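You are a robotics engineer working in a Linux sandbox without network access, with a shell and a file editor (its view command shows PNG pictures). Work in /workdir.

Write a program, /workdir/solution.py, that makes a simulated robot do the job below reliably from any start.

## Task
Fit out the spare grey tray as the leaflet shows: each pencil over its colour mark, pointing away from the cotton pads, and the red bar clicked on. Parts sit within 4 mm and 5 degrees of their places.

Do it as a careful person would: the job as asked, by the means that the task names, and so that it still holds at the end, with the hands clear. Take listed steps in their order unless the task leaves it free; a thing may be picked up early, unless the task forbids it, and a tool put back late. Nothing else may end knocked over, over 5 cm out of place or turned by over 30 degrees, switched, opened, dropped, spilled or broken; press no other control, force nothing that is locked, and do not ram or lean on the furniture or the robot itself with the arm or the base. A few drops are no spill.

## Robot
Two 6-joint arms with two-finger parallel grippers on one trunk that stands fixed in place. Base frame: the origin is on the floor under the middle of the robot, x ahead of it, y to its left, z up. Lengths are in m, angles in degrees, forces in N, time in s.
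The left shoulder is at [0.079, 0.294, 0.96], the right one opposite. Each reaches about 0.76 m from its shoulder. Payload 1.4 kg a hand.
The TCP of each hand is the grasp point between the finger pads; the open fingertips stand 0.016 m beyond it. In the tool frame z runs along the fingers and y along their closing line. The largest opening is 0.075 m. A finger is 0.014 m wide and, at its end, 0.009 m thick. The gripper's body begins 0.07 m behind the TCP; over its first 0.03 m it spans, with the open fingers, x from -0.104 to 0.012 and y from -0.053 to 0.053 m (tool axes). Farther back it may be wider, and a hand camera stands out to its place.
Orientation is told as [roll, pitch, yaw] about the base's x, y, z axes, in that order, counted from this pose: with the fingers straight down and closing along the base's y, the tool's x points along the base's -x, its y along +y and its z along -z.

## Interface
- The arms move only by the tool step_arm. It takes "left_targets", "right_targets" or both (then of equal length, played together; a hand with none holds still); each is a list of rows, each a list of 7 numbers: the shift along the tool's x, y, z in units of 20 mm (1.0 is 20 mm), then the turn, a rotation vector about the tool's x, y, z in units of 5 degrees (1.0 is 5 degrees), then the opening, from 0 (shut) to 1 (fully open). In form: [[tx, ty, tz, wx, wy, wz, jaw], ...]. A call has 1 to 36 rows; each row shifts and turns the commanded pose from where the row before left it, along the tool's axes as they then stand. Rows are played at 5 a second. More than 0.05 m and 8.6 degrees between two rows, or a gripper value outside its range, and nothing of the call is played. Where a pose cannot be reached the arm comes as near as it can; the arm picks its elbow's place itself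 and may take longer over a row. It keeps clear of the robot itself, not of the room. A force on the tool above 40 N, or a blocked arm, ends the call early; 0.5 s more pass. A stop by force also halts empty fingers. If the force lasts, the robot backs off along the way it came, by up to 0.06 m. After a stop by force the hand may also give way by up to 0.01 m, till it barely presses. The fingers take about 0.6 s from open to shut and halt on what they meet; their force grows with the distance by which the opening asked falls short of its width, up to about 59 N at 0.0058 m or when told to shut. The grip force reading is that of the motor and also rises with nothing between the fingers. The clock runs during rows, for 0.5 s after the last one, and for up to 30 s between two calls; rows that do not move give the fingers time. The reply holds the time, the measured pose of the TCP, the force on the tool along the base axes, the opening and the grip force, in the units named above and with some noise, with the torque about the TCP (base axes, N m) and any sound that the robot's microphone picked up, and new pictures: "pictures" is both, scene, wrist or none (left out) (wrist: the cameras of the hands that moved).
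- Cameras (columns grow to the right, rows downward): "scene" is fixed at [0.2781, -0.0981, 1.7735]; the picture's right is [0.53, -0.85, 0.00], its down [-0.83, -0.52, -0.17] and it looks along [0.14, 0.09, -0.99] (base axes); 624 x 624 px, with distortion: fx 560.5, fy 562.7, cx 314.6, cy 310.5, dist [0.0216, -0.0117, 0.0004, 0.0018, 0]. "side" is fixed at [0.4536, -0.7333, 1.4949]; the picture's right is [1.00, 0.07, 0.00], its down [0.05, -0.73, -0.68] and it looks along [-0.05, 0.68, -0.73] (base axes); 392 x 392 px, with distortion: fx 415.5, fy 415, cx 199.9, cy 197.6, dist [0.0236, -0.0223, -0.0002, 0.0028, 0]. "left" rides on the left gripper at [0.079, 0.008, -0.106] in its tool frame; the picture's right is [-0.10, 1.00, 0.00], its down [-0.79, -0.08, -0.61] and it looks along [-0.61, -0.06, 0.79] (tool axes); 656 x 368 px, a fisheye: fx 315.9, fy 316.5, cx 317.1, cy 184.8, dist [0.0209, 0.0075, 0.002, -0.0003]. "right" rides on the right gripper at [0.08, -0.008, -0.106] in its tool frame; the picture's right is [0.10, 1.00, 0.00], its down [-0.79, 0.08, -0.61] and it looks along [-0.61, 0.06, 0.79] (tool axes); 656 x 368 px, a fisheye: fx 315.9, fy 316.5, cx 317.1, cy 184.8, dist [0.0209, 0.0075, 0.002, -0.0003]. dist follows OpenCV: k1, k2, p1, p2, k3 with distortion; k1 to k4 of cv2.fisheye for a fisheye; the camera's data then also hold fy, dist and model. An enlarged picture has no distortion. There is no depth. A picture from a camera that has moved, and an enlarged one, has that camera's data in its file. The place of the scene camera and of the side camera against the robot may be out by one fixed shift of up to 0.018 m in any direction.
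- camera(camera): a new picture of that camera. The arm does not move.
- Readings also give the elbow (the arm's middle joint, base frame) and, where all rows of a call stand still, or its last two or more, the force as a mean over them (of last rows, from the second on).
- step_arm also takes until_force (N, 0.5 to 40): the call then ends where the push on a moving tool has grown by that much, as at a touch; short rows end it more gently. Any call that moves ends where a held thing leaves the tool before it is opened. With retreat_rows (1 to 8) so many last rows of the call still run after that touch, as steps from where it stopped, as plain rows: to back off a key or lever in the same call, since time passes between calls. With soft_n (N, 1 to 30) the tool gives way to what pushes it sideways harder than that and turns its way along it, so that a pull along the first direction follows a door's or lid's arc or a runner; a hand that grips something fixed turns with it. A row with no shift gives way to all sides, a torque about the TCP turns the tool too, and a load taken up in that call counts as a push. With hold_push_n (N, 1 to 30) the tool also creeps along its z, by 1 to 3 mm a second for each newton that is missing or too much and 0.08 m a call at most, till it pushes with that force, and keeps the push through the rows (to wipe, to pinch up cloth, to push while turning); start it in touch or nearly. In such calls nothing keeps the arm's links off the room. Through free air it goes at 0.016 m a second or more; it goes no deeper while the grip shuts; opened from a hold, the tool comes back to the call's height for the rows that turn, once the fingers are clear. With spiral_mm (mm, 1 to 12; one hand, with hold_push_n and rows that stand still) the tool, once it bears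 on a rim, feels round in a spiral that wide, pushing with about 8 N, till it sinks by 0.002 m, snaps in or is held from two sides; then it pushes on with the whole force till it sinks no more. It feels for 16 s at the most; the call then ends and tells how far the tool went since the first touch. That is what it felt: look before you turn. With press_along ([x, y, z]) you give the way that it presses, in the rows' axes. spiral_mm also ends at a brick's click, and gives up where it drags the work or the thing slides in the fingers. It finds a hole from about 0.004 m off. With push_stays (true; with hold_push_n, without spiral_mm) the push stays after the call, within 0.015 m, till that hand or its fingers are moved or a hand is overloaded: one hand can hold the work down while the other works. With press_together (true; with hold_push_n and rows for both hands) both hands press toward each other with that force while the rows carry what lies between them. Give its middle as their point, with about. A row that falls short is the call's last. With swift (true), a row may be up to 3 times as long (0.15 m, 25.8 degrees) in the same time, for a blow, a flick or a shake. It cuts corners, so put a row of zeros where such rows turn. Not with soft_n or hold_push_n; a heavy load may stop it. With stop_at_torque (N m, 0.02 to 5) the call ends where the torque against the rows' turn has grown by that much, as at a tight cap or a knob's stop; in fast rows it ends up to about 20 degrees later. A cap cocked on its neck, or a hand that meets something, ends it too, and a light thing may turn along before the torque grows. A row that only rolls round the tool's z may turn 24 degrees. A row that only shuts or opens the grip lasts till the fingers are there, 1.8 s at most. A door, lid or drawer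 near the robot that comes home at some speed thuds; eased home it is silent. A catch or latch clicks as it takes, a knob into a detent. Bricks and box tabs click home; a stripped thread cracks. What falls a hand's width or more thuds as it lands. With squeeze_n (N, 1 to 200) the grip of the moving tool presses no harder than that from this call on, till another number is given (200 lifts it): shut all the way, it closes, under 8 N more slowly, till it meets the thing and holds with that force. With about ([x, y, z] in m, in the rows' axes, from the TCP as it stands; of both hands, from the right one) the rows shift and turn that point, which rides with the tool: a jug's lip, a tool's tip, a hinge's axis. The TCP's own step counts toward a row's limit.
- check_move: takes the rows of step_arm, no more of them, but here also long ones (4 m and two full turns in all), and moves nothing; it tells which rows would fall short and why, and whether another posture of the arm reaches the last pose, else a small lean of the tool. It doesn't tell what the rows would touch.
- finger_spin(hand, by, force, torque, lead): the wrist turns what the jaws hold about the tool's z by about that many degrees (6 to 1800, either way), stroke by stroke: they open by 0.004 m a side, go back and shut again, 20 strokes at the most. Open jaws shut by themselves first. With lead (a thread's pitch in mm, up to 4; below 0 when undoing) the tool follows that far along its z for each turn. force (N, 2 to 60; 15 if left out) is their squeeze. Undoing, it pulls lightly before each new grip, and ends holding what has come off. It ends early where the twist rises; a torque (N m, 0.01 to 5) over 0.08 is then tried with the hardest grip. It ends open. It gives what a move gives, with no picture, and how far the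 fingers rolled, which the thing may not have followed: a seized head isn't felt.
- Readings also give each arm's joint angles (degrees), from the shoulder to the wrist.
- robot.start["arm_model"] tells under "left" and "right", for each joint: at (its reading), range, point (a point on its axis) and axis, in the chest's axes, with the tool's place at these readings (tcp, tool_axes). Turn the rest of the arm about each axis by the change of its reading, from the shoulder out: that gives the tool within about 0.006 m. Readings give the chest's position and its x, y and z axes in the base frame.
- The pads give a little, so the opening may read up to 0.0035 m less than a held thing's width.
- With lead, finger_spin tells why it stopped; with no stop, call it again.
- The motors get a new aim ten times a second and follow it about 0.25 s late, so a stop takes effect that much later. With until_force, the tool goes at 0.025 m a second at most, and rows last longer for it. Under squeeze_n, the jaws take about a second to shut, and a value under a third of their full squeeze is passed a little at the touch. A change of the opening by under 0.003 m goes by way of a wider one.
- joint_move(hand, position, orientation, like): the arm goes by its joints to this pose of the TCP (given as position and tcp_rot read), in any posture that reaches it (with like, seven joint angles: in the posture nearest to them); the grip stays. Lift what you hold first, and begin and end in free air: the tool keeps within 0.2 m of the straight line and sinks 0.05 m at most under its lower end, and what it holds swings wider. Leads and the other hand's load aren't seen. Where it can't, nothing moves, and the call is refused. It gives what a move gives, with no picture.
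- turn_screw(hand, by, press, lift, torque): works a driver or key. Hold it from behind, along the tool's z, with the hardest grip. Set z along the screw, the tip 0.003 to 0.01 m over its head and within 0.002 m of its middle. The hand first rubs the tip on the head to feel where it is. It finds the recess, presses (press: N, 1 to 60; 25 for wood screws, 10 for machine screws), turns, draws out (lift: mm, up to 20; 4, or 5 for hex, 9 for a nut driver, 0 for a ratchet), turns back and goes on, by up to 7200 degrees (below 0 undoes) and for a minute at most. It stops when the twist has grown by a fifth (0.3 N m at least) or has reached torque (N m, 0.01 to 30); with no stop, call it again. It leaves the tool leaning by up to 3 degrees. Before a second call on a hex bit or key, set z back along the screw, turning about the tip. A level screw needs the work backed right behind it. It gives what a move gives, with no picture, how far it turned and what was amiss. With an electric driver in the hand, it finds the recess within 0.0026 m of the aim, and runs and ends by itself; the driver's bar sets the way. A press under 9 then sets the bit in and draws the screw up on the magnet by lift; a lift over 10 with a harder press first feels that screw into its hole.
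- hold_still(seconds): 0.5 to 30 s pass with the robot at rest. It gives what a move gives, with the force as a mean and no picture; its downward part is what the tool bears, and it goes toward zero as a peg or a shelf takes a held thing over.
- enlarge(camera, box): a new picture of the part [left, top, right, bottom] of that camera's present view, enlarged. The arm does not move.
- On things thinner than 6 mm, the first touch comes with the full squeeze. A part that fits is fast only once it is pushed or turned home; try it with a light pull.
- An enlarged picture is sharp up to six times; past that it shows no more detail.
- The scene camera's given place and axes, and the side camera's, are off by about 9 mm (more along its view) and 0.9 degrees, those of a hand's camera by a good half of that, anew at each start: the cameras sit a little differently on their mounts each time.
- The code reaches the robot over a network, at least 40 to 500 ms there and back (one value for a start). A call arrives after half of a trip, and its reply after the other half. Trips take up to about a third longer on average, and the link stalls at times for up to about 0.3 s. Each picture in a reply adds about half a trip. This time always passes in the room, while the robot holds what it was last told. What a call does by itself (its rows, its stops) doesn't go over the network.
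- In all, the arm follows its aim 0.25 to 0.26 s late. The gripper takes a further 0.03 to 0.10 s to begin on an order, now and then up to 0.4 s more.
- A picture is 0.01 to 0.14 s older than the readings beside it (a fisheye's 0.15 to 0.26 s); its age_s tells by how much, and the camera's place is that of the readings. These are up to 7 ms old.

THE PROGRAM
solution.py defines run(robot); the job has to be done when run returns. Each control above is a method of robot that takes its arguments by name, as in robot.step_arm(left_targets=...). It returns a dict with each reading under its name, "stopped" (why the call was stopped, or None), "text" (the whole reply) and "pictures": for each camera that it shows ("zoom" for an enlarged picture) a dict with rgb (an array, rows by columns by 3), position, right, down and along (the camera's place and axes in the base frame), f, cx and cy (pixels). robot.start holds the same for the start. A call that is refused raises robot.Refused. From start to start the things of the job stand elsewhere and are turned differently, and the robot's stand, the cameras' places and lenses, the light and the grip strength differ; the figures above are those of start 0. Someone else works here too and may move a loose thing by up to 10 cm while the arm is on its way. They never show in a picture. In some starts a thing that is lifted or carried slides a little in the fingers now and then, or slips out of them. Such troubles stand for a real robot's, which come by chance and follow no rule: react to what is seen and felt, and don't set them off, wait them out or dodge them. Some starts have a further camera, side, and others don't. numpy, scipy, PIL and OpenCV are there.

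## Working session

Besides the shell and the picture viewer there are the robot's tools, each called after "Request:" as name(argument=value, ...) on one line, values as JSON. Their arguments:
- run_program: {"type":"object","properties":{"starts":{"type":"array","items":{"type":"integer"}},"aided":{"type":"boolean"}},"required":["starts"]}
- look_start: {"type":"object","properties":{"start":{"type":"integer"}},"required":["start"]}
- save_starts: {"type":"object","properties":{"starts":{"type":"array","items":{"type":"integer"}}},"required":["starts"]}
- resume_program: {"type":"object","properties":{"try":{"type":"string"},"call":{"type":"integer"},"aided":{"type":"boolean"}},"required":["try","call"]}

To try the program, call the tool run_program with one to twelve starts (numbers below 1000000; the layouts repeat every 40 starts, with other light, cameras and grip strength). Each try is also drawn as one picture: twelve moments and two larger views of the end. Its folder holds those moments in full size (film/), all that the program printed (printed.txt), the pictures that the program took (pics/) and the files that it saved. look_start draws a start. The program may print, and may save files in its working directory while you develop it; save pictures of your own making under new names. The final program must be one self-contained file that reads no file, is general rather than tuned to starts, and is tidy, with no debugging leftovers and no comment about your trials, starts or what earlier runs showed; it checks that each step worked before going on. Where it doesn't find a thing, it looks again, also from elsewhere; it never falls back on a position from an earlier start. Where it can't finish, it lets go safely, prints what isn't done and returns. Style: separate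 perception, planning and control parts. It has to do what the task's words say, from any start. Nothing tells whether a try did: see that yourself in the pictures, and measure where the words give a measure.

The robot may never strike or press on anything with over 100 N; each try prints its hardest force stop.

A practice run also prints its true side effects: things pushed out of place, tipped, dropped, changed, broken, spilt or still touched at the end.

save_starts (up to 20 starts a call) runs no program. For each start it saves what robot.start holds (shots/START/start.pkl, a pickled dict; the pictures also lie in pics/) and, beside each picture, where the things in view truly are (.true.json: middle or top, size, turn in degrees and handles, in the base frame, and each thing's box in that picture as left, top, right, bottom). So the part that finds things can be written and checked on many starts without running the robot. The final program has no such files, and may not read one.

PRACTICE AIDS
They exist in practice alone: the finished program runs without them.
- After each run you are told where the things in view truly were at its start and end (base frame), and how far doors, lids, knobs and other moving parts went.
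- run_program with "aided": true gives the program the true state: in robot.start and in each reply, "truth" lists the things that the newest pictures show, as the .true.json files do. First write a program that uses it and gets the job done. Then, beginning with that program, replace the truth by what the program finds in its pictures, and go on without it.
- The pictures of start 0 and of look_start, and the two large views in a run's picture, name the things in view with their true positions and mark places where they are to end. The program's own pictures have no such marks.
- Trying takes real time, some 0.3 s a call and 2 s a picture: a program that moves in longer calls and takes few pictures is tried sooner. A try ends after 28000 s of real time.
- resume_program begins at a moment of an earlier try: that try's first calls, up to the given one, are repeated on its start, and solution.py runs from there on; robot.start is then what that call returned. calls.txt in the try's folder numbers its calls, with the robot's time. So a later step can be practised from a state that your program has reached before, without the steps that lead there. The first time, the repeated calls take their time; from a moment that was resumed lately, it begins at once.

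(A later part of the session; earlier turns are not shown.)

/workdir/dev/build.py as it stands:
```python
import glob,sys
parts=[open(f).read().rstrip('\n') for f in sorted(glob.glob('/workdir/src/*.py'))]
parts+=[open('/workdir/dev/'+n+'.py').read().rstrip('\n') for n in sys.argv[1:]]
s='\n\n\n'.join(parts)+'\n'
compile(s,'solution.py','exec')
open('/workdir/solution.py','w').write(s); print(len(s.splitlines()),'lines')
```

```bash
cd /workdir && cat src/40_kinematics.py
```

```text
# ======================================================================
# Planning: arm kinematics, and the error between readings and the true hand
# ======================================================================

JOINTS = [0, 1, 3, 4, 5, 6]
DOWN = pose(np.diag([-1.0, 1, -1]))


def tool_reading(reply, hand):
    rotation = Rotation.from_euler("xyz", reply[hand + "_tcp_rot"], degrees=True).as_matrix()
    return pose(rotation, np.array(reply[hand + "_position"]) * 1000) @ DOWN


class Kinematics:
    """An arm in the base frame: a turning shoulder, three pitch joints, a swing and a roll."""

    ZERO = np.array([0.0, 0, 90, 0, 90, 0])

    def __init__(self, start, hand):
        model = start["arm_model"][hand]
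        chest = shift(*np.array(start["chest position"]) * 1000)
        self.low, self.high = np.array(model["range"])[JOINTS].T
        self.points = carry(chest, np.array(model["point"])[JOINTS] * 1000)
        self.axes = unit(np.array(model["axis"])[JOINTS])
        self.tool = chest @ pose(np.array(model["tool_axes"]).T, np.array(model["tcp"]) * 1000)
        self.points, axes, tool = self.chain(2 * self.ZERO - np.array(model["at"])[JOINTS])
        self.points[:, 1] = self.points[0, 1]
        self.axes, self.tool = np.round(axes), pose(np.round(tool[:3, :3]), tool[:3, 3])
        self.tool[1, 3] = self.points[0, 1]
        self.wrist = np.array([self.points[4, 0], self.points[0, 1], self.points[5, 2]])
        self.points[3, 2] = self.wrist[2]

    def chain(self, joints):
        """The joints' points and axes and the tool's pose."""
        t, points, axes = np.eye(4), [], []
        for point, axis, angle in zip(self.points, self.axes, np.radians(joints - self.ZERO)):
            points.append(carry(t, point))
            axes.append(t[:3, :3] @ axis)
            rotation = rotation_of(axis * angle)
            t = t @ pose(rotation, point - rotation @ point)
        return np.array(points), np.array(axes), t @ self.tool

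    def forward(self, joints):
        return self.chain(joints)[2]

    def solve(self, target):
        """The joint angles for a pose, elbow up; the elbow is straight if the pose is too far."""
        wrist = carry(target @ inverse(self.tool), self.wrist) - self.points[0]
        azimuth = heading(wrist)
        rotation = turn(Z_AXIS, -azimuth)[:3, :3] @ target[:3, :3] @ self.tool[:3, :3].T
        swing = math.asin(np.clip(rotation[1, 0], -1, 1))
        pitch = math.atan2(-rotation[2, 0], rotation[0, 0])
        roll = math.atan2(-rotation[1, 2], rotation[1, 1])
        shoulder, upper, fore = np.diff(self.points[:4], axis=0)
        link = self.wrist[0] - self.points[3, 0]
        out = math.hypot(*wrist[:2]) - shoulder[0] - link * math.cos(pitch)
        up = wrist[2] - shoulder[2] + link * math.sin(pitch)
        a, b = np.linalg.norm(upper), np.linalg.norm(fore)
        cosine = np.clip((out * out + up * up - a * a - b * b) / (2 * a * b), -1, 1)
        bend = math.acos(cosine)
        lean = math.atan2(out, up) - math.atan2(b * math.sin(bend), a + b * cosine)
        second = lean - math.atan2(upper[0], upper[2])
        third = lean + bend - math.atan2(fore[0], fore[2]) - second
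        angles = np.degrees([0, second, third, pitch - second - third,
                             swing * self.axes[4, 2], roll * self.axes[5, 0]])
        angles[0] = azimuth * self.axes[0, 2]
        return self.ZERO + wrap(angles)

    @staticmethod
    def _wrist_limit(joints):
        """The wrist bends the less far, the straighter the elbow is."""
        return 67.5 + 0.22 * joints[2]

    def slack(self, joints):
        """Degrees to the nearest joint limit or to the stretched elbow; negative if beyond."""
        return min((joints - self.low).min(), (self.high - joints).min(), (joints[2] - 26) / 2,
                   (self._wrist_limit(joints) - joints[3]) * 1.5)

    def within_limits(self, joints):
        joints = np.clip(joints, self.low + 0.5, self.high - 0.5)
        joints[2] = max(joints[2], 24)
        joints[3] = min(joints[3], self._wrist_limit(joints) + 1)
        return joints

    def jacobian(self, joints):
        """Small tool motions (tool frame) per degree of each joint."""
        points, axes, tool = self.chain(joints)
        return np.vstack([tool[:3, :3].T @ np.cross(axes, tool[:3, 3] - points).T * math.radians(1),
                          tool[:3, :3].T @ axes.T])

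    def loads(self, joints):
        """The torques (N m) of the arm's own weight on its joints."""
        points, axes, tool = self.chain(joints)
        centres = np.array([(points[1] + points[2]) / 2, (points[2] + points[3]) / 2, points[4],
                            carry(tool, (-40, 0, -110))])
        weights = 0.0098 * np.array([1.3, 1.0, 0.5, 0.9]) * (np.arange(6)[:, None] < [2, 3, 4, 6])
        levers = weights @ centres - weights.sum(1)[:, None] * points
        return levers[:, 0] * axes[:, 1] - levers[:, 1] * axes[:, 0]


class HandModel:
    """Where a hand truly is in the board's frame: a Kalman filter over the arm's errors.

    The rows of the state are the error of the arm's stand and of the camera's seat, and for each
    joint its offset, its give under load, its backlash, and a rest that fades as the arm moves.
    `lens` is the camera's given pose on the tool, `mount` its pose as found from the fingers.
    """

    SPREAD = np.array([[25, 25, 15, 1.2, 1.2, 1.5], [5, 5, 5, 0.8, 0.8, 0.8], [1.5] * 6,
                       [0.1, 0.2, 0.3, 0.6, 1.0, 1.0], [0.4] * 6, [0.15] * 6])
    BACKLASH = np.array([0.17, 0.10, 0.07, 0.07, 0.08, 0.06])
    SLIP = np.diag(np.r_[25, 25, 3, 0.2, 0.2, 3, np.zeros(30)]) ** 2
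    NOISE = np.diag([0.15, 0.15, 0.15, 0.04, 0.04, 0.04]) ** 2

    def __init__(self, kinematics, lens, joints):
        self.kinematics, self.lens, self.mount = kinematics, lens, lens
        self.joints, self.play = joints, np.zeros(6)
        self.foot = shift(*kinematics.points[0])
        self.begin(np.eye(4))

    def begin(self, board):
        """Starts afresh from the board's pose in the base frame."""
        self.stand = inverse(board) @ self.foot
        self.covariance = np.diag(self.SPREAD.ravel() ** 2)
        self._set(np.zeros((6, 6)))

    def _set(self, state):
        self.state = state
        self.base = self.stand @ nudge(state[0]) @ inverse(self.foot)
        self.seat = self.lens @ nudge(state[1])

    def _bend(self, joints):
        offset, give, _, rest = self.state[2:]
        return offset + give * self.kinematics.loads(joints) + rest

    def camera(self):
        bent = self.joints + self._bend(self.joints) + (1 + self.state[4]) * self.play
        return self.base @ self.kinematics.forward(bent) @ self.seat

    def tool(self):
        return self.camera() @ inverse(self.mount)

    def tool_at(self, joints):
        return self.base @ self.kinematics.forward(joints + self._bend(joints)) @ self.seat @ inverse(self.mount)

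    def in_base(self, tool):
        """A true pose of the tool as the bent arm holds it in the base frame."""
        return inverse(self.base) @ tool @ self.mount @ inverse(self.seat)

    def as_read(self, tool):
        """A true pose of the tool as the readings give it, in the base frame."""
        bent = self.kinematics.solve(self.in_base(tool))
        return self.kinematics.forward(bent - self._bend(bent))

    def joints_for(self, tool):
        """The joint readings at which the tool truly has a pose, backlash aside.

        Where the arm is too short for that, the tool leans outward as far as it must.
        """
        target, ways = self.in_base(tool), []
        sideways = unit(np.cross(target[:3, 3] - self.kinematics.points[0], Z_AXIS))
        for lean in range(30):
            bent = self.kinematics.solve(pivot(target[:3, 3], sideways, lean) @ target)
            ways.append(bent - self._bend(bent - self._bend(bent)))
            if self.kinematics.slack(ways[-1]) > -0.5:
                return ways[-1]
        return ways[0]

    def pass_through(self, path):
        """Takes note of the joint readings that the arm went through."""
        travel = 0.0
        for joints in path:
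            self.play = np.clip(self.play - (joints - self.joints), -self.BACKLASH, self.BACKLASH)
            travel += np.linalg.norm(joints - self.joints)
            self.joints = joints
        fade = np.ones((6, 6))
        fade[5] = math.exp(-travel / 60 - 0.01)
        self.covariance *= np.outer(fade, fade)
        self.covariance += np.diag(((1 - fade ** 2) * self.SPREAD ** 2).ravel())
        self._set(self.state * fade)

    def _slopes(self):
        per_joint = adjoint(inverse(self.lens)) @ self.kinematics.jacobian(self.joints)
        return np.hstack([adjoint(inverse(self.camera()) @ self.stand), np.eye(6), per_joint,
                          per_joint * self.kinematics.loads(self.joints), per_joint * self.play, per_joint])

    def doubt(self, loose=False):
        """The covariance of the camera's pose, in its own frame; when `loose`, the board may have moved."""
        slopes = self._slopes()
        return slopes @ (self.covariance + loose * self.SLIP) @ slopes.T + self.NOISE

    def loosen(self):
        """Takes note that the board is not where it was believed to be."""
        self.covariance = self.covariance + self.SLIP

    def correct(self, camera, information):
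        """Takes in the camera's pose as a picture gave it, and the information that the picture added."""
        for _ in range(2):
            before = self.doubt()
            gain = self.covariance @ np.linalg.solve(before, self._slopes()).T
            self._set(self.state + (gain @ step_of(inverse(self.camera()) @ camera)).reshape(6, 6))
        after = np.linalg.inv(np.linalg.inv(before) + information)
        covariance = self.covariance - gain @ (before - after) @ gain.T
        self.covariance = (covariance + covariance.T) / 2


class Lag:
    """How far the joints' readings stay behind their commands: a Kalman filter.

    The state is an offset of each joint, an offset of the tool (outward and up), the friction of
    each joint, and the share of the shoulder's load that adds to its friction.
    """

    START = np.r_[np.zeros(8), 0.25, 0.14, 0.45, 0.35, 0.42, 0.4, 0.072]
    SPREAD = np.r_[[0.15] * 6, 1.2, 1.2, [0.06] * 6, 0.015]
    DRIFT = np.r_[[0.02] * 6, 0.12, 0.2, [0.007] * 6, 0.0]
    JITTER = np.array([0.08, 0.1, 0.15, 0.15, 0.1, 0.1])

    def __init__(self, kinematics):
        self.kinematics = kinematics
        self.state, self.covariance = self.START.copy(), np.diag(self.SPREAD ** 2)

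    def _slopes(self, joints, way):
        shifts = self.kinematics.forward(joints)[:3, :3].T @ turn(Z_AXIS, joints[0])[:3, [0, 2]]
        shifts = np.linalg.lstsq(self.kinematics.jacobian(joints), np.pad(shifts, ((0, 3), (0, 0))), rcond=0.003)[0]
        return np.column_stack([np.eye(6), shifts, np.diag(way), way * np.abs(self.kinematics.loads(joints)) * np.eye(6)[1]])

    def expected(self, joints, way):
        """The lag of joints that last moved in these ways (1, -1, or 0 for none)."""
        return self._slopes(joints, way) @ self.state

    def learn(self, joints, way, lag, travel):
        """Takes in the lag that was left after some degrees of travel, for the joints that moved."""
        self.covariance += np.diag(self.DRIFT ** 2) * (0.25 + min(travel, 60) / 30)
        slopes = self._slopes(joints, way)[way != 0]
        error = lag[way != 0] - slopes @ self.state
        noise = np.diag(self.JITTER[way != 0] ** 2) + 0.4 * np.outer(slopes[:, 6], slopes[:, 6])
        weight = np.linalg.inv(slopes @ self.covariance @ slopes.T + noise)
        gain = self.covariance @ slopes.T @ weight / max(1.0, error @ weight @ error / 8)
        self.state = self.state + gain @ error
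        self.covariance = self.covariance - gain @ slopes @ self.covariance
```

```bash
cd /workdir && cat src/45_plan.py
```

```text
# ======================================================================
# Planning: grasps, ways to let go, and routes
#
# Each choice has a cost: nothing for an upright hand with room to spare, infinity if it cannot be.
# ======================================================================

Grasp = namedtuple("Grasp", "hand hold width cost face")
Pick = namedtuple("Pick", "cost grasp tool opening")
Drag = namedtuple("Drag", "cost grasp tool shifts end")
Put = namedtuple("Put", "cost place opening final")
Handover = namedtuple("Handover", "cost place grasp")
HOVER, DIP = 38.0, 7.0
LAST_RESORT = 25.0


def cheapest(options, refine, tries=14):
    """The best refined option, where `refine` can only add to an option's cost; None if none holds."""
    best = None
    for option in sorted(options, key=lambda o: o[0]):
        if option[0] >= (best.cost if best else np.inf) or tries == 0:
            break
        refined = refine(*option)
        if refined and refined.cost < np.inf:
            tries -= 1
            best = refined if best is None or refined.cost < best.cost else best
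    return best


def chest_room(model, tool, points):
    """How far some points in a tool's frame stay from the chest."""
    if carry(model.in_base(tool), points[::5])[:, 0].min() > CHEST_FRONT + 80:
        return np.inf
    return clearance(CHEST, carry(model.as_read(tool), points)).min()


def margins(model, tool, points):
    """How far an arm stays from its joints' limits, its hand from the chest, and its elbow from straight."""
    joints = model.kinematics.solve(model.in_base(tool)) - model.state[2]
    slack = model.kinematics.slack(joints)
    return slack, chest_room(model, tool, points) if slack >= 0 else np.inf, joints[2]


def off_chest(model, tool, points, room):
    """A tool's pose, moved ahead until some points in its frame have room before the chest."""
    return shift(*max(0.0, room - chest_room(model, tool, points)) * model.base[:3, 0]) @ tool


def effort(model, tool, opening, rise=HOVER):
    """The cost for an arm to hold its tool at a pose and straight above it."""
    worst, points = np.full(3, np.inf), np.vstack(hand_points(math.ceil(opening)))
    for height in {rise, 0.0}:
        worst = np.minimum(worst, margins(model, shift(z=height) @ tool, points))
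        if worst[0] < 0.8 or worst[1] < 10:
            return np.inf
    marginal = worst[0] < 2.5 or worst[1] < 17
    return ((np.maximum([10, 40, 58] - worst, 0) / [5, 12, 16]) ** 2).sum() + LAST_RESORT * marginal


def crowding(obstacles, tool, opening):
    """The cost of a hand's nearness to things."""
    fingers, body = hand_points(math.ceil(opening))
    room = np.r_[clearance(obstacles, carry(tool, fingers)), (clearance(obstacles, carry(tool, body)) - 5) / 3]
    if room.min() < 0.3:
        return np.inf
    return 3 * (np.maximum(1 - np.sort(room)[:12] / 3, 0) ** 2).mean() + max(1 - room.min() / 6, 0) ** 2


def pointing(spot, yaw, lean, distance):
    """The pose of a tool that points at a spot from a distance, leaning away from its camera's side."""
    return shift(*spot) @ turn(Z_AXIS, yaw) @ turn(Y_AXIS, -lean) @ DOWN @ shift(z=-distance)


def vantage(model, spot, yaws, distance, slant):
    """A pose from which a hand's camera sees a spot, leaning by `slant` along one of `yaws` if it can."""
    options = [((swing / 30) ** 2 + ((lean - slant) / 20) ** 2 + (more / 40) ** 2,
                pointing(spot, yaw + swing, lean, distance + more))
               for yaw in yaws for swing in (0, -25, 25, -55, 55, -90, 90)
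               for lean in (-15, 0, 10, 25, 40) for more in (0, 50, 110)]

    def refine(cost, tool):
        over_chest = max(CHEST_FRONT + 20 - model.in_base(tool @ model.mount)[0, 3], 0)
        return Put(cost + (over_chest / 15) ** 2 + effort(model, tool, 50, 0.0), tool, None, False)

    best = cheapest(options, refine)
    return best and best.place


def backed_off(tool, distance):
    """A tool's pose, drawn back upward in the plane between its fingers."""
    return shift(*distance * unit(Z_AXIS - tool[2, 1] * tool[:3, 1])) @ tool


def outlook(model, tool, part):
    """The pose from which a hand has its last look at a part that it is to grip at a pose.

    Over a pencil it stands toward its camera's side, which brings the nearer end well into the picture.
    """
    poses = [backed_off(tool, 22) @ shift(x, 0, -24) for x in ((20, 10, 0) if part.kind == "pencil" else (0,))]
    return next((t for t in poses if effort(model, t, 50, 0.0) < LAST_RESORT), backed_off(tool, HOVER))


def dipped(part, place, hold, inset, height, tilt):
    """The tool's pose that tilts a wall over its place, with the nearer end's corner lowest.

    That corner is `inset` from where it is to end, and at `height`.
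    """
    end = 1.0 if carry(hold, (0, 0, FINGERTIP))[0] > 0 else -1.0
    corner = (end * part.half[0], 0, -part.half[2])
    return place @ shift(-end * inset, 0, height - FLOOR_Z) @ pivot(corner, Y_AXIS, end * tilt) @ hold


def route(model, target, points, obstacles):
    """True poses that take a hand, whose shape with its load is `points`, clear of things to a pose."""
    def raised(t, height):
        return off_chest(model, shift(z=max(0.0, height - carry(t, points)[:, 2].min())) @ t, points, min(height, 30))

    start, ways = model.tool(), []
    for height in (-100, 45, 80, 120, 170, 230):
        top, end = raised(start, height), raised(target, height)
        first, last = model.joints_for(top), model.joints_for(end)
        count = int(max(np.abs(last - first).max() / 6.5, gap(top, end)[0] / 32, gap(top, end)[1] / 7)) + 1
        crossing = [raised(model.tool_at(q), height) for q in np.linspace(first, last, count + 1)[1:]]
        rising, sinking = between(start, top, 25, 7), between(end, target, 25, 7)
        room = min(clearance(obstacles, carry(t, points)).min() for t in [top] + crossing)
        slack, chest, _ = np.min([margins(model, t, points) for t in rising + crossing + sinking], 0)
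        ways.append((min(room - 9 - min(count, 6), chest - 20, slack * 5), rising + crossing + sinking))
        if ways[-1][0] > 0:
            break
    return max(ways, key=lambda way: way[0])[1]


class Planner:
    """Ways to bring one part to its place: straight, by way of a free spot, or from hand to hand."""

    LEANS = (-30, -20, -10, 0, 10, 20, 28, 36, 46)
    ROLLS, SKEWS = (0, 7, 13, 21, 30, 38, 46), (15, -15, 30, -30, 45, -45)
    STOPOVER, DRAG, HANDOVER = 5.0, 7.0, 8.0

    def __init__(self, world, models, part):
        self.world, self.models, self.part = world, models, part
        self.obstacles = world.obstacles(part)

    @property
    def top(self):
        """The face of the part that is up where it lies."""
        return max((turn(X_AXIS, a) for a in (0, 90, 180, 270)), key=lambda f: (self.part.pose @ f)[2, 2])

    def grasps(self, face):
        """Grasps by either hand that come down the z of `face` and close along its y."""
        part, points = self.part, carry(inverse(face), self.part.points)
        half = points[:, 0].max()
        for offset in (15.0 if part.kind == "pencil" else PITCH) * np.arange(-4, 5):
            if abs(offset) > half - 10:
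                continue
            slab = points[np.abs(points[:, 0] - offset) < 6.9]
            top = slab[:, 2].max()
            across = slab[slab[:, 2] > top - part.bite, 1]
            for end, lean in itertools.product((0, 180), self.LEANS):
                corner = np.clip(lean / 5, -4.3, 4.3) * (-1 if end else 1) * (part.kind != "pencil")
                tip = (offset + corner, (across.min() + across.max()) / 2,
                       top - part.bite + 4 * abs(math.sin(math.radians(lean))))
                hold = face @ pointing(tip, end, lean, FINGERTIP)
                x, _, z = carry(inverse(hold) @ face, (half if end else -half, 0, 0))
                unseen = min(max(10 - heading((z + 106, 79 - x)), 0) / 4, 1.7) ** 2
                cost = (lean / 20) ** 2 + 2.5 * (offset / half) ** 2 + unseen
                yield from (Grasp(hand, hold, np.ptp(across), cost, face) for hand in self.models)

    def swung(self, grasp, roll, skew):
        """The part's pose once fingers have shut on it that are rolled round its length, and askew to it."""
        centre = carry(grasp.hold, (0, 0, FINGERTIP - 4))
        rolled = pivot(centre * (self.part.kind != "pencil"), grasp.face[:3, 0], roll)
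        return self.part.pose @ pivot(centre, grasp.face[:3, 2], skew) @ rolled

    def free_to_turn(self, grasp, skew):
        """Tells whether the part meets nothing while fingers that are askew to it turn it their way."""
        rooms = [clearance(self.obstacles, carry(shift(z=1.5) @ self.swung(grasp, 0, angle), self.part.points)).min()
                 for angle in np.linspace(0, skew, 4)]
        return min(rooms) > min(rooms[0], 0) - 1

    def swings(self, grasp, skews):
        """The rolls and skews, each with a cost, in which an arm reaches a grasp where the part lies."""
        part = self.part
        ease, steepest = {"pencil": (25, 46), "block": (11, 30)}.get(part.kind, (14, 38))
        in_tray = np.all(np.abs(part.pose[:2, 3]) < TRAY_HALF)
        spare = np.abs(grasp.face[:3, 0]) @ part.half - abs(grasp.face[:3, 0] @ carry(grasp.hold, (0, 0, FINGERTIP)))
        for skew in (skew for skew in skews if grasp.width / 2 * abs(math.tan(math.radians(skew))) < spare - 5 or not skew):
            for size in (size for size in self.ROLLS if size <= (21 if skew else steepest)):
                efforts = {roll: effort(self.models[grasp.hand], self.swung(grasp, roll, skew) @ grasp.hold,
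                                        grasp.width + 12, 12.0) for roll in {size, -size}}
                yield from ((cost + (roll / ease) ** 2 + abs(skew) / 10, roll, skew)
                            for roll, cost in efforts.items() if cost < np.inf)
                if min(efforts.values()) < 0.3 and not in_tray:
                    break

    def roomy_pick(self, cost, grasp, roll, skew):
        """A pick with its depth and its opening fitted to what lies around; None if there is no room."""
        part, picks = self.part, []
        span = (grasp.width + 14 * abs(math.sin(math.radians(skew)))) / math.cos(math.radians(skew))
        span += 8 * abs(math.sin(math.radians(roll))) * (part.kind != "pencil")
        if span > FULL_OPENING - 6 or skew and not self.free_to_turn(grasp, skew):
            return None
        itself = placed(part.solids, part.pose)
        most = part.bite - (5.6 if part.kind == "pencil" else 4.3) + 3 * abs(grasp.hold[:3, 2] @ grasp.face[:3, 0])
        if part.kind != "pencil":
            most += min(0.0, 1.5 - grasp.width / 2 * abs(math.tan(math.radians(roll))))
        for rise in np.linspace(0, most, int(most / 1.3) + 2) if most > 0 else [most]:
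            shallow = abs(rise) / part.bite + 6 * (rise / part.bite) ** 2
            lifted = grasp._replace(hold=shift(*rise * grasp.face[:3, 2]) @ grasp.hold, cost=grasp.cost + shallow)
            tool = self.swung(grasp, roll, skew) @ lifted.hold
            shut = crowding(self.obstacles, tool, grasp.width)
            for spare, tight in ((16, 0.0), (10, 0.6), (6, 2.0)) if shut < np.inf else ():
                opening = min(span + spare, FULL_OPENING)
                crowded = max(shut, crowding(self.obstacles + itself, tool, opening))
                picks.append(Pick(cost + shallow + tight + crowded, lifted, tool, opening))
                if crowded < shut + 0.3:
                    break
            if picks and shut < 0.4 and picks[-1].cost < np.inf:
                break
        return min(picks, key=lambda p: p.cost, default=None)

    def tilts(self):
        """Turns, with their costs, out of which the part falls into its place: a roll, or one end up."""
        part = self.part
        if part.kind == "pencil":
            return [((roll / 25) ** 2, turn(X_AXIS, roll)) for roll in (0, 14, -14, 26, -26)]
        raised = [(1.5 + angle / 20, pivot(part.half * (end, 0, -1), Y_AXIS, end * angle))
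                  for end in (-1, 1) for angle in (15, 20, 26) if part.kind == "block"]
        skid = 0.85 if part.material == "pads" else 0.25
        raised = [(cost, shift(-skid * tilt[0, 3]) @ tilt) for cost, tilt in raised]
        return [(0.0, np.eye(4))] + [(cost, tilt) for cost, tilt in raised
                                     if clearance(self.obstacles, carry(part.goal @ tilt, part.points)).min() > 1]

    def seats(self, grasp):
        """Poses at the part's place in which a grasp may let go of it, with their costs."""
        part, model = self.part, self.models[grasp.hand]
        for twin, (awkward, tilt) in itertools.product(part.twins, self.tilts):
            seat = part.goal @ tilt @ twin
            if (seat @ grasp.hold)[2, 2] < -0.65 and abs(grasp.hold[0, 1]) < 0.5:
                cost = awkward + effort(model, seat @ grasp.hold, grasp.width + 7)
                tip = carry(twin @ grasp.hold, (0, 0, FINGERTIP))
                if part.kind == "bar":
                    cost += (tip[0] / 14) ** 2
                if part.kind == "wall" and cost < np.inf:
                    cost = max(cost, effort(model, dipped(part, seat, grasp.hold, 3, RIM_Z, DIP), grasp.width, 0.0))
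                    cost += (max(tip[2] - part.half[2] + 9, 0) / 2) ** 2
                if cost < np.inf:
                    yield cost, seat

    def ending(self, grasp):
        """How a grasp best lets go of the part at its place, or just over it; None if it cannot."""
        opening = grasp.width + (4.0 if self.part.kind == "pencil" else 7.0)
        if self.part.kind == "pencil":
            offsets = [(0.4 * abs(aside) + 0.15 * lift, shift(aside, 0, lift))
                       for aside in (0, 2, -2) for lift in (0, 2.5, 5, 8, 11, 15)]
        else:
            lifts = (0, 2.5, 5, 8, 12, 17) if self.part.kind == "block" else (0, 1.5, 3, 5)
            offsets = [(0.6 * lift, shift(z=lift)) for lift in lifts]
        options = [(cost + more, offset @ seat) for cost, seat in self.seats(grasp) for more, offset in offsets]
        return cheapest(options, lambda cost, place: Put(
            cost + crowding(self.obstacles, place @ grasp.hold, opening), place, opening, True), 5)

    def finishers(self):
        """Good grasps for the last leg, of each hand and from each end, with the cost of that leg."""
        groups = {}
        for grasp in self.grasps(np.eye(4)):
            cost = grasp.cost + min((cost for cost, _ in self.seats(grasp)), default=np.inf)
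            key = grasp.hand, grasp.hold[0, 0] > 0, np.sign(round(carry(grasp.hold, (0, 0, FINGERTIP))[0] / 40))
            groups.setdefault(key, []).append((cost, grasp))
        best = [option for options in groups.values() for option in sorted(options, key=lambda o: o[0])[:2]]
        endings = [(grasp, self.ending(grasp)) for cost, grasp in best if cost < np.inf]
        return [grasp._replace(cost=grasp.cost + ending.cost) for grasp, ending in endings if ending]

    def free_spots(self):
        """Level poses on the board, with their costs, at which there is room for the part."""
        part, cell = self.part, 4.0
        taken = np.ones((int(np.ptp(BOARD_X) / cell) + 2, int(np.ptp(BOARD_Y) / cell) + 2), np.uint8)
        taken[1:-1, 1:-1] = 0
        corner = np.array([BOARD_X[0], BOARD_Y[0]]) - cell / 2
        for solid in self.world.solids(part):
            if solid.corners[:, 2].max() > 1:
                cv2.fillConvexPoly(taken, cv2.convexHull(np.int32((solid.corners[:, :2] - corner) / cell + 0.5)[:, ::-1].copy()), 1)
        room = ndimage.distance_transform_edt(1 - taken) * cell
        outline = np.array(list(itertools.product(np.linspace(-1, 1, 13), (-1, 1), (0,)))) * part.half
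        spots = []
        for x, y, yaw in itertools.product(range(*BOARD_X, 25), range(*BOARD_Y, 25), range(0, 360, 30)):
            spot = shift(x, y) @ turn(Z_AXIS, yaw)
            least = ndimage.map_coordinates(room, ((carry(spot, outline)[:, :2] - corner) / cell).T, order=0).min()
            if least > 10:
                spots.append(((max(30 - least, 0) / 15) ** 2, spot))
        return spots[::len(spots) // 400 + 1]

    def laid_out(self, face):
        """The part's poses on the free spots when the z of `face` points up, with their costs."""
        lie = shift(z=-carry(inverse(face), self.part.points)[:, 2].min()) @ inverse(face)
        return [(cost, spot @ lie) for cost, spot in self.free_spots]

    def stopovers(self):
        """Free spots from which some finisher reaches the part, with the cost of all that follows."""
        last_legs = sorted(self.finishers, key=lambda grasp: grasp.cost)
        options = []
        for cost, spot in self.laid_out(np.eye(4)):
            best = np.inf
            for grasp in last_legs:
                if grasp.cost < best:
                    best = min(best, grasp.cost + effort(self.models[grasp.hand], spot @ grasp.hold, grasp.width + 12))
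            options.append((self.STOPOVER + cost + best, spot))
        return options

    def set_down(self, grasp, options):
        """The best of some spots for a grasp to leave the part on; None if it reaches none."""
        def refine(cost, spot):
            tool, opening = spot @ grasp.hold, grasp.width + 8
            cost += effort(self.models[grasp.hand], tool, opening) if tool[2, 2] < -0.65 else np.inf
            if cost < np.inf:
                lifted = shift(z=max(0.0, 1.0 - carry(tool, hand_points(math.ceil(opening))[0])[:, 2].min()))
                return Put(cost + crowding(self.obstacles, lifted @ tool, opening), lifted @ spot, opening, False)
            return None
        return cheapest(options, refine, 6)

    def aside(self, grasp):
        """Where a grasp lays the part down when it cannot go on: on a free spot, else right below."""
        face = min((turn(X_AXIS, a) for a in (0, 90, 180, 270)), key=lambda f: f[:3, 2] @ grasp.hold[:3, 2])
        here = self.models[grasp.hand].tool() @ inverse(grasp.hold)
        options = [(cost + gap(here, spot)[0] / 200, spot) for cost, spot in self.laid_out(face)]
        return self.set_down(grasp, options) or Put(0.0, self.world.resting(self.part, levelled(here)), grasp.width + 8, False)

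    def meeting(self, cost, giver, taker):
        """Where two hands best meet to pass the part between their grasps; None if they cannot."""
        fingers, body = hand_points(math.ceil(taker.width + 24))
        others = placed(sum(hand_solids(giver.width + 12), []), giver.hold)
        room = min(clearance(others, carry(taker.hold, points)).min() - margin
                   for points, margin in ((fingers, 4), (body, 7)))
        if room < 0:
            return None
        down = giver.hold[:3, 2] + taker.hold[:3, 2]
        roll = math.degrees(math.atan2(-down[1], -down[2]) if np.hypot(*down[1:]) > 0.3 else math.pi / 2)
        options = []
        for yaw, more in itertools.product(range(0, 360, 20), (0, -20, 20, 180)):
            rotation = turn(Z_AXIS, yaw) @ turn(X_AXIS, roll + more)
            ways = [(self.models[g.hand].in_base(rotation @ g.hold)[1:3, 2] * (1 if g.hand == "right" else -1, -1))
                    for g in (giver, taker)]
            if np.all(np.array(ways) > (0.3, -0.15)):
                options += [(cost + (max(8 - room, 0) / 8) ** 2 + (wrap(more, 180) / 30) ** 2 + abs(y) / 200,
                             shift(*carry(self.models[giver.hand].base, (x, y, BOARD_HEIGHT + 95))) @ rotation)
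                            for x, y in itertools.product((350, 410), (0, -90, 90))]

        def refine(cost, place):
            tools = [(self.models[g.hand], place @ g.hold @ shift(z=back)) for g in (giver, taker) for back in (0, -45)]
            for model, tool in tools:
                cost += effort(model, tool, 40, 0.0) / 2 if cost < np.inf else 0
            if cost < np.inf:
                cost += sum(crowding(self.obstacles, tool, FULL_OPENING) for _, tool in tools)
            return Handover(cost, place, taker)
        return cheapest(options, refine, 4)

    def onward(self, grasp, keep=None):
        """What best follows once a grasp holds the part: a Put or a Handover; None if nothing can.

        The free spot of `keep`, to which the hand is already on its way, is kept if it will do.
        """
        part = self.part
        if isinstance(keep, Put) and not keep.final:
            return self.set_down(grasp, [(0.0, keep.place)]) or self.onward(grasp)
        ways = [self.ending(grasp)]
        if ways[0] is None or (ways[0].cost > self.STOPOVER and keep is None):
            if abs(grasp.hold[1, 2]) < 0.7 and any((twin @ grasp.hold)[2, 2] < -0.65 for twin in part.twins):
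                ways.append(self.set_down(grasp, self.stopovers))
            else:
                options = [(self.HANDOVER + taker.cost, grasp, taker._replace(hold=twin @ taker.hold))
                           for taker in self.finishers for twin in part.twins if taker.hand != grasp.hand]
                ways.append(cheapest(options, self.meeting, 3))
        return min((way for way in ways if way), key=lambda way: way.cost, default=None)

    def bias(self, grasp, keep):
        """A cost for grasps unlike `keep`, for which the hand is already on its way, and for those tried before."""
        alike = [other and other.hand == grasp.hand and max(gap(other.hold, grasp.hold)) < 9
                 for other in [keep] + self.part.tried]
        return 2.0 * (keep is not None and not alike[0]) + 2.5 * sum(alike[1:])

    def pick(self, keep=None):
        """The pick that begins the best whole way; None if there is none."""
        def refine(_, cost, *approach):
            pick = self.roomy_pick(cost, *approach)
            onward = pick and pick.cost < np.inf and self.onward(pick.grasp)
            return pick._replace(cost=pick.cost + onward.cost) if onward else None

        part, picks = self.part, []
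        faces = [self.top, self.top @ turn(Z_AXIS, 90)] if 2 * part.half[0] < FULL_OPENING - 10 else [self.top]
        detour = self.STOPOVER if part.pose[2, 2] > 0.7 else self.HANDOVER
        for skews in ((0,), self.SKEWS):
            options = []
            for grasp in itertools.chain(*map(self.grasps, faces)):
                swings, own = list(self.swings(grasp, skews)), grasp.cost + self.bias(grasp, keep)
                rest = min([detour] + [cost for cost, _ in self.seats(grasp)]) if swings else 0
                options += [(own + cost + rest, own + cost, grasp, *swing) for cost, *swing in swings]
            picks += filter(None, [cheapest(options, refine, 30 if part.kind == "block" else 8)])
            if part.seated or picks and picks[0].cost < detour + 2:
                break
        return min(picks, key=lambda pick: pick.cost, default=None)

    def slides(self):
        """For each hand, the shifts by which the part slides past all things to where that hand is at ease."""
        part, step = self.part, 10
        size = 2 * np.abs(self.top[:3, :3].T) @ part.half - (6, 6, 3)
        outline = carry(levelled(part.pose) @ self.top, wire(block(size, UNKNOWN), step))
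        ranges = [range(min(int((low - along.min()) / step), 0), max(int((high - along.max()) / step), 0) + 1)
                  for (low, high), along in zip((DRAG_X, DRAG_Y), outline.T)]
        shifts = step * np.array(sorted(itertools.product(*ranges, [0]), key=np.linalg.norm), float)[:2500]
        points = (shifts[:, None] + outline).reshape(-1, 3)
        rooms = np.array([clearance([solid], points).reshape(len(shifts), -1).min(1)
                          for solid in self.world.solids(part) if solid.corners[:, 2].max() > outline[:, 2].min()])
        rooms = rooms[rooms[:, 0] > 0]
        free = np.all(rooms >= np.minimum(rooms[:, :1], 10) - 1, axis=0)
        shifts, tight = shifts[free], (np.maximum(26 - rooms.min(0)[free], 0) / 8) ** 2
        steps = KDTree(shifts).sparse_distance_matrix(KDTree(shifts), 1.5 * step).multiply(1 + tight / 2)
        lengths, before = dijkstra(steps.tocsr(), indices=0, return_predecessors=True)
        for hand, model in self.models.items():
            spots = carry(inverse(model.base), part.pose[:3, 3] + shifts)
            reach = np.hypot(*(spots - model.kinematics.points[0])[:, :2].T)
            faults = np.maximum([(reach - 440) / 55, (260 - spots[:, 0]) / 18], 0)
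            way = [np.argmin((faults ** 2).sum(0) + tight + lengths / 100)]
            while way[0]:
                way.insert(0, before[way[0]])
            if len(way) > 2:
                yield hand, shifts[way]

    def presses(self, hand):
        """Ways for a hand to set the lowest point of its shut fingertips on the middle of the part."""
        middle = self.top[:3, 2] * self.part.half
        for tilt, yaw, spin in itertools.product((0, 12, 22, 32, 40, 46), range(0, 360, 30), range(0, 360, 45)):
            hold = self.top @ pointing((0, 0, 0), yaw, tilt, FINGERTIP) @ turn(Z_AXIS, spin)
            lowest = carry(hold, (*np.sign(np.round(-self.top[:3, 2] @ hold[:3, :2], 3)) * (6.5, 3), FINGERTIP))
            if tilt or not spin:
                yield Grasp(hand, shift(*middle - lowest) @ hold, 0.0, (tilt / 30) ** 2, self.top)

    def drag(self, keep=None):
        """The best way to draw the part, under the shut fingertips, to where it can be picked; None if there is none."""
        part, options = self.part, []
        _, width, height = np.abs(self.top[:3, :3].T) @ part.half
        for hand, shifts in self.slides() if height < 0.7 * width else ():
            for grasp in self.presses(hand):
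                cost = grasp.cost + self.bias(grasp, keep) + len(shifts) / 20
                options.append((cost + effort(self.models[hand], part.pose @ grasp.hold, 30), cost, grasp, shifts))

        def refine(least, cost, grasp, shifts):
            tools = [shift(*step) @ part.pose @ grasp.hold for step in shifts[::-3]] + [part.pose @ grasp.hold]
            cost += max(effort(self.models[grasp.hand], tool, 0) + crowding(self.obstacles, tool, 0) for tool in tools)
            end = self.world.resting(part, shift(*shifts[-1]) @ levelled(part.pose))
            return Drag(max(cost, least), grasp, tools[-1], shifts, end)

        return cheapest(options, refine, 8)

    def plan(self, keep=None):
        """How to begin: with a Pick, or with a Drag if that makes the whole way better; None if neither can be."""
        part = self.part
        if keep and not keep.width:
            return self.drag(keep) or self.pick(keep)
        pick = self.pick(keep)
        drags = sum(not grasp.width for grasp in part.tried)
        cost = pick.cost + 2 * (len(part.tried) - drags) if pick else np.inf
        drag = self.drag() if cost > self.DRAG + 3 + drags else None
        if drag:
            lying, part.pose = part.pose, drag.end
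            later, part.pose = self.pick(), lying
            if later and self.DRAG + drags + drag.cost + later.cost < cost:
                return drag
        return pick
```

```bash
cd /workdir && python dev/build.py && awk 'length>120{print FILENAME": "FNR": "length}' src/*.py; cat dev/dbg.py | head -150
```

```text
2656 lines
src/33_find.py: 139: 122
src/33_find.py: 162: 125
src/34_lookout.py: 19: 124
src/34_lookout.py: 81: 121
src/40_kinematics.py: 226: 125
src/45_plan.py: 186: 124
src/45_plan.py: 284: 132
src/45_plan.py: 329: 127
src/45_plan.py: 441: 121
import pickle,time,traceback
np.set_printoptions(precision=1,suppress=True,linewidth=170)
T0=time.time(); REC=[]; SIGHTS=[]; STATE={'n':0,'t':0,'truth':None,'origin':None,'sight':None,'tag':''}
def pr(*a): print('[%d %.0f]'%(STATE['n'],STATE['t']),*a,file=open('out.txt','a'))
def f1(v): return '('+' '.join('%.1f'%x for x in v)+')'
class Spy:
    def __init__(s,r):
        s.r=r; s.start=r.start; s.Refused=r.Refused; REC.append(('start',{},s.strip(r.start)))
        for t in s.things(r.start):
            if t['name']=='tray divider': STATE['origin']=np.array(t['centre'])*1000-[175,120,13]
    @staticmethod
    def things(x):
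        t=x.get('truth') or []
        return t.get('things',[]) if isinstance(t,dict) else t
    @staticmethod
    def strip(x):
        x=dict(x); x['pictures']={k:{a:b for a,b in v.items() if a!='rgb'} for k,v in x.get('pictures',{}).items()}; return x
    def __getattr__(s,n):
        def f(**k):
            x=getattr(s.r,n)(**k); STATE['n']+=1; STATE['t']=x.get('time_s',STATE['t']); REC.append((n,k,s.strip(x)))
            if x.get('pictures'):
                STATE['truth']=s.things(x)
                for t in STATE['truth']:
                    if t['name']=='spare grey tray': STATE['origin']=np.r_[np.array(t['centre'][:2])*1000,748]
            if x.get('stopped'): pr('STOPPED',x['stopped'])
            extra=[q for q in x if not q.startswith(('left_','right_','chest')) and q not in('stopped','text','time_s','pictures','truth','taken','stops so far') and 'times;' not in q and 'joints allow' not in q]
            if extra: pr('EXTRA',[(q,x[q]) for q in extra])
            if 'hold_push_n' in k: pr('    push',*[(f1(np.array(x[h+'_position'])*1000),f1(x[h+'_tcp_rot']),f1(x[h+'_wrist_force'])) for h in('left','right') if h+'_targets' in k][0])
            return x
        return f
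NAMES={'red':'carmine','orange':'tangerine','yellow':'lemon','green':'leaf','turquoise':'turquoise','blue':'cobalt','purple':'plum','pink':'blush','divider':'divider','rest':'rest','pads':'cotton','green eraser':'green block','pink eraser':'pink block','bar':'clip bar'}
def true_off(part,P):
    if STATE['origin'] is None: return ''
    c=[(np.array(t['centre'])*1000-STATE['origin']-P[:3,3],t) for t in STATE['truth'] or [] if NAMES[part.material] in t['name'] and 'centre' in t]
    if not c: return ''
    e,t=min(c,key=lambda q:np.linalg.norm(q[0]))
    return 'TRUE-est '+f1(e)+' tilt %d h%d'%(t['tilt'],round(1000*(t['foot_top_z'][1]-t['foot_top_z'][0])))
def overlay(view,fits,name):
    im=np.clip((view.rgb/255.)**.75*255,0,255).astype(np.uint8); im=cv2.resize(im,None,fx=1.5,fy=1.5,interpolation=cv2.INTER_CUBIC)
    for f,P,c in fits:
        k=0
        for o in getattr(f,'outlines',[]):
            m=f.matched[k:k+len(o.points)];k+=len(o.points)
            for p,ok in zip(view.project(carry(P,o.points)),m):
                q=((p+.5)*1.5-.5)*16; cv2.circle(im,(int(q[0]),int(q[1])),16,c if ok else (255,0,255),-1,cv2.LINE_AA,4)
    cv2.putText(im,name,(5,18),0,.6,(255,255,255),1); cv2.imwrite('o%03d.jpg'%STATE['n'],im[...,::-1],[1,85])
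def wrapm(cls,name,after=None,before=None):
    f=getattr(cls,name); static=isinstance(cls.__dict__[name],staticmethod)
    def g(*a,**k):
        b=before(*a,**k) if before else None
        r=f(*a,**k)
        if after: after(r,b,*a,**k)
        return r
    setattr(cls,name,staticmethod(g) if static else g)
def err(a,b): return np.r_[(a-b)[:3,3],np.degrees(vector_of(a@inverse(b)))]
def gdesc(g):
    h=g.hold; tip=carry(h,(0,0,16)); return '%s tip%s z%s w%.1f'%(g.hand[0],f1(tip),f1(h[:3,2]*10),g.width)
_sight=sight
def sight(view,part,guesses,*a,**k):
    s=_sight(view,part,guesses,*a,**k); STATE.setdefault('sights',[]).append((s,guesses[0][0])); return s
_Fit=Fit
class Fit(_Fit):
    def __init__(s,*a,**k): _Fit.__init__(s,*a,**k); STATE['fit']=s
_Sighting=Sighting
class Sighting(_Sighting):
    def __init__(s,*a,**k): _Sighting.__init__(s,*a,**k); s.fit=STATE['fit']; s.count=s.fit.count
_Fix=CameraFix
class CameraFix(_Fix):
    def __init__(s,*a,**k): _Fix.__init__(s,*a,**k); s.fit=STATE['fit']; STATE.setdefault('fixes',[]).append(s)
def snap(L,v,tag,part,**more):
    w=L.world
    SIGHTS.append(dict(tag=tag,n=v.n,pose=v.pose,tool=v.tool,opening=v.opening,hand=v.side,part=w.parts.index(part),parts=[(p.pose,p.seated,p.fitted) for p in w.parts],**more)); STATE['sights']=[]
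def b_look(L,arm,*a): STATE['fixes']=[]; return arm.pose
def a_look(v,b,L,arm,*a,**k):
    fix=v.fix=max(STATE['fixes'],key=lambda f:f.share); v.n=STATE['n']; v.tool=arm.pose; v.opening=arm.opening; v.side=arm.hand
    pr(' look',arm.hand[0],'%.2f'%fix.share,fix.count,('' if v.fixed else 'UNFIXED')+(' MULTI' if len(STATE['fixes'])>1 else ''),f1((arm.pose-b)[:3,3]),'open %.1f'%arm.opening)
    overlay(v,[(fix.fit,np.eye(4),(0,255,255))],'look')
def a_sight(tag,getpart):
    def f(r,b,L,v,*a,**k):
        part=getpart(*a); ok=r is not None and r is not False and getattr(r,'likely',True)
        if not STATE['sights']: return pr(' ',tag,part.name,'nothing FAILED')
        s,g=STATE['sights'][-1] if ok else STATE['sights'][0]
        pr(' ',tag,part.name,'sh %.2f n %d g %.2f'%(s.share,s.count,s.mean_gain),'d',f1(step_of(inverse(g)@s.pose)),('' if s.likely else 'UNSURE') if ok else 'FAILED','WIDE' if len(STATE['sights'])>1 else '',true_off(part,s.pose))
        overlay(v,[(v.fix.fit,np.eye(4),(0,255,255)),(s.fit,s.fit.pose,(0,255,0))],tag+' '+part.name)
    return f
wrapm(Lookout,'look',a_look,b_look)
wrapm(Lookout,'track',a_sight('track',lambda p:p),lambda L,v,p:snap(L,v,'track',p))
wrapm(Lookout,'in_hand',a_sight('in_hand',lambda A:A.part),lambda L,v,A:snap(L,v,'in_hand',A.part,hold=A.grasp.hold))
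wrapm(Lookout,'offered',a_sight('offered',lambda A,w:A.part),lambda L,v,A,w:snap(L,v,'offered',A.part,hold=A.grasp.hold,where=w,gopen=A.opening))
wrapm(Lookout,'in_place',a_sight('in_place',lambda p,*a:p),lambda L,v,p,*a:snap(L,v,'in_place',p))
wrapm(Lookout,'locate',lambda r,b,L,s,parts:[pr('  located',p.name,None if p.pose is None else f1(step_of(p.pose)),p.seated) for p in parts if not p.seated or len(parts)<5])
wrapm(Lookout,'survey',lambda r,b,L,c:pr('survey',c,r is not None and f1(step_of(L.board))))
wrapm(Planner,'plan',lambda r,b,*a:pr('  plan',*(('%.1f'%r.cost,gdesc(r.grasp),'open %.0f'%r.opening if isinstance(r,Pick) else 'DRAG '+f1(r.shifts[-1])+str(len(r.shifts)),'swing '+f1(step_of(inverse(a[0].part.pose)@r.tool@inverse(r.grasp.hold))[3:])) if r else [None])))
wrapm(Arm,'creep',lambda r,b,A,*t:pr('   creep',f1(err(A.pose,t[-1])),'F',f1(A.reply[A.hand+'_wrist_force'])))
wrapm(Arm,'press',lambda r,b,A,f,*s:pr('   press',f,f1(err(A.pose,b)),A.part and f1(step_of(A.part_pose)),repr(A.heard)),lambda A,f,*s:A.pose)
wrapm(Arm,'set_jaw',lambda r,b,A,o,**k:o<75 and pr('   jaw %.1f -> %.1f'%(o,A.opening),A.reply[A.hand+'_grip_force'],f1((A.pose-b)[:3,3])),lambda A,o,**k:A.pose)
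wrapm(Fitter,'fit',None,lambda J,p:pr('=====',p.name,'r%.0f'%(time.time()-T0),*[f1(inverse(m.base)[:3,3]) for m in J.crew.models.values()]))
PLANS={}
def dump_plan(P,*a):
    PLANS[STATE['n']]=dict(part=P.world.parts.index(P.part),parts=[(p.pose,p.seated,p.fitted,[tuple(g) for g in p.tried]) for p in P.world.parts],models={h:{k:copy.deepcopy(v) for k,v in m.__dict__.items() if k!='kinematics'} for h,m in P.models.items()},arg=[tuple(x) for x in a[:1] if x])
wrapm(Planner,'__init__',lambda r,b,P,*a:dump_plan(P))
wrapm(Fitter,'lower',None,lambda A,t:pr('  lower',f1(step_of(inverse(A.part.goal)@t))))
wrapm(Fitter,'hand_over',None,lambda J,A,m:pr('  HANDOVER',f1(step_of(m.place)),gdesc(m.grasp)))
wrapm(Fitter,'nest',None,lambda J,A,t:pr('  nest',f1(step_of(inverse(A.part.goal)@t))))
wrapm(Part,'seen_at',lambda r,b,p,t:pr('  SEEN',p.name,p.fitted,t is not None and f1(step_of(inverse(p.goal)@p.upright(t))),t is not None and true_off(p,p.goal).replace('-est','')))
wrapm(Fitter,'free_hands',None,lambda J:pr('  free_hands'))
wrapm(Scout,'review',None,lambda J:pr('===== review'))
wrapm(Scout,'calibrate',lambda r,b,J,h:pr('mount',f1(step_of(inverse(J.crew.models[h].lens)@J.crew.models[h].mount)),'off',f1(J.crew.models[h].state[2])))
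_print=print
_run=run
def run(robot):
    globals()['print']=lambda *a,**k:_print(*a,**k) if k else pr('PRINT',*a)
    try: _run(Spy(robot))
    except Exception: pr('CRASH',traceback.format_exc())
    pr('END r%.0f'%(time.time()-T0)); pickle.dump(REC,open('rec.pkl','wb')); pickle.dump(SIGHTS,open('sights.pkl','wb')); pickle.dump(PLANS,open('plans.pkl','wb'))
wrapm(Scout,'study',lambda r,b,S,p:pr('  STUDY',p.name,r,p.pose is not None and f1(step_of(p.pose)),p.pose is not None and true_off(p,p.pose)))
wrapm(Scout,'search',None,lambda S,p:pr('  SEARCH',p.name))
```

```bash
cd /workdir && grep -ho "EXTRA.*heard.*" runs/03[0-9]_*/out.txt | sed 's/[0-9.]\+//g' | sort | uniq -c | sort -rn | head -20; cat dev/ed.py; cat dev/sum.sh
```

```text
     32 EXTRA [('heard', 'snap')]
      3 EXTRA [('heard', 'pop')]
      1 EXTRA [('heard', 'thud'), ('stopped in row  (right hand)', 'the held thing left the tool; the commanded pose is now the measured one')]
      1 EXTRA [('heard', 'pop'), ('stopped in row  (left hand)', 'the held thing left the tool; the commanded pose is now the measured one')]
def edit(p,pairs):
    p='/workdir/'+p; s=open(p).read()
    for a,b in pairs:
        if isinstance(a,tuple):
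            i=s.index(a[0]); j=s.index(a[1],i) if a[1] else len(s); s=s[:i]+b+s[j:]
        else:
            assert s.count(a)==1,(p,a,s.count(a)); s=s.replace(a,b)
    open(p,'w').write(s)
#!/bin/bash
# sum.sh run : short report per start
for d in runs/$1_start*; do echo "## $d $(grep -c . $d/out.txt) $(tail -1 $d/out.txt)"; grep -E "PRINT|CRASH|STOPPED|HANDOVER|SLIDE|ERR|EXTRA|Error" $d/out.txt | cut -c1-${2:-130} | head -${3:-14}; done
```

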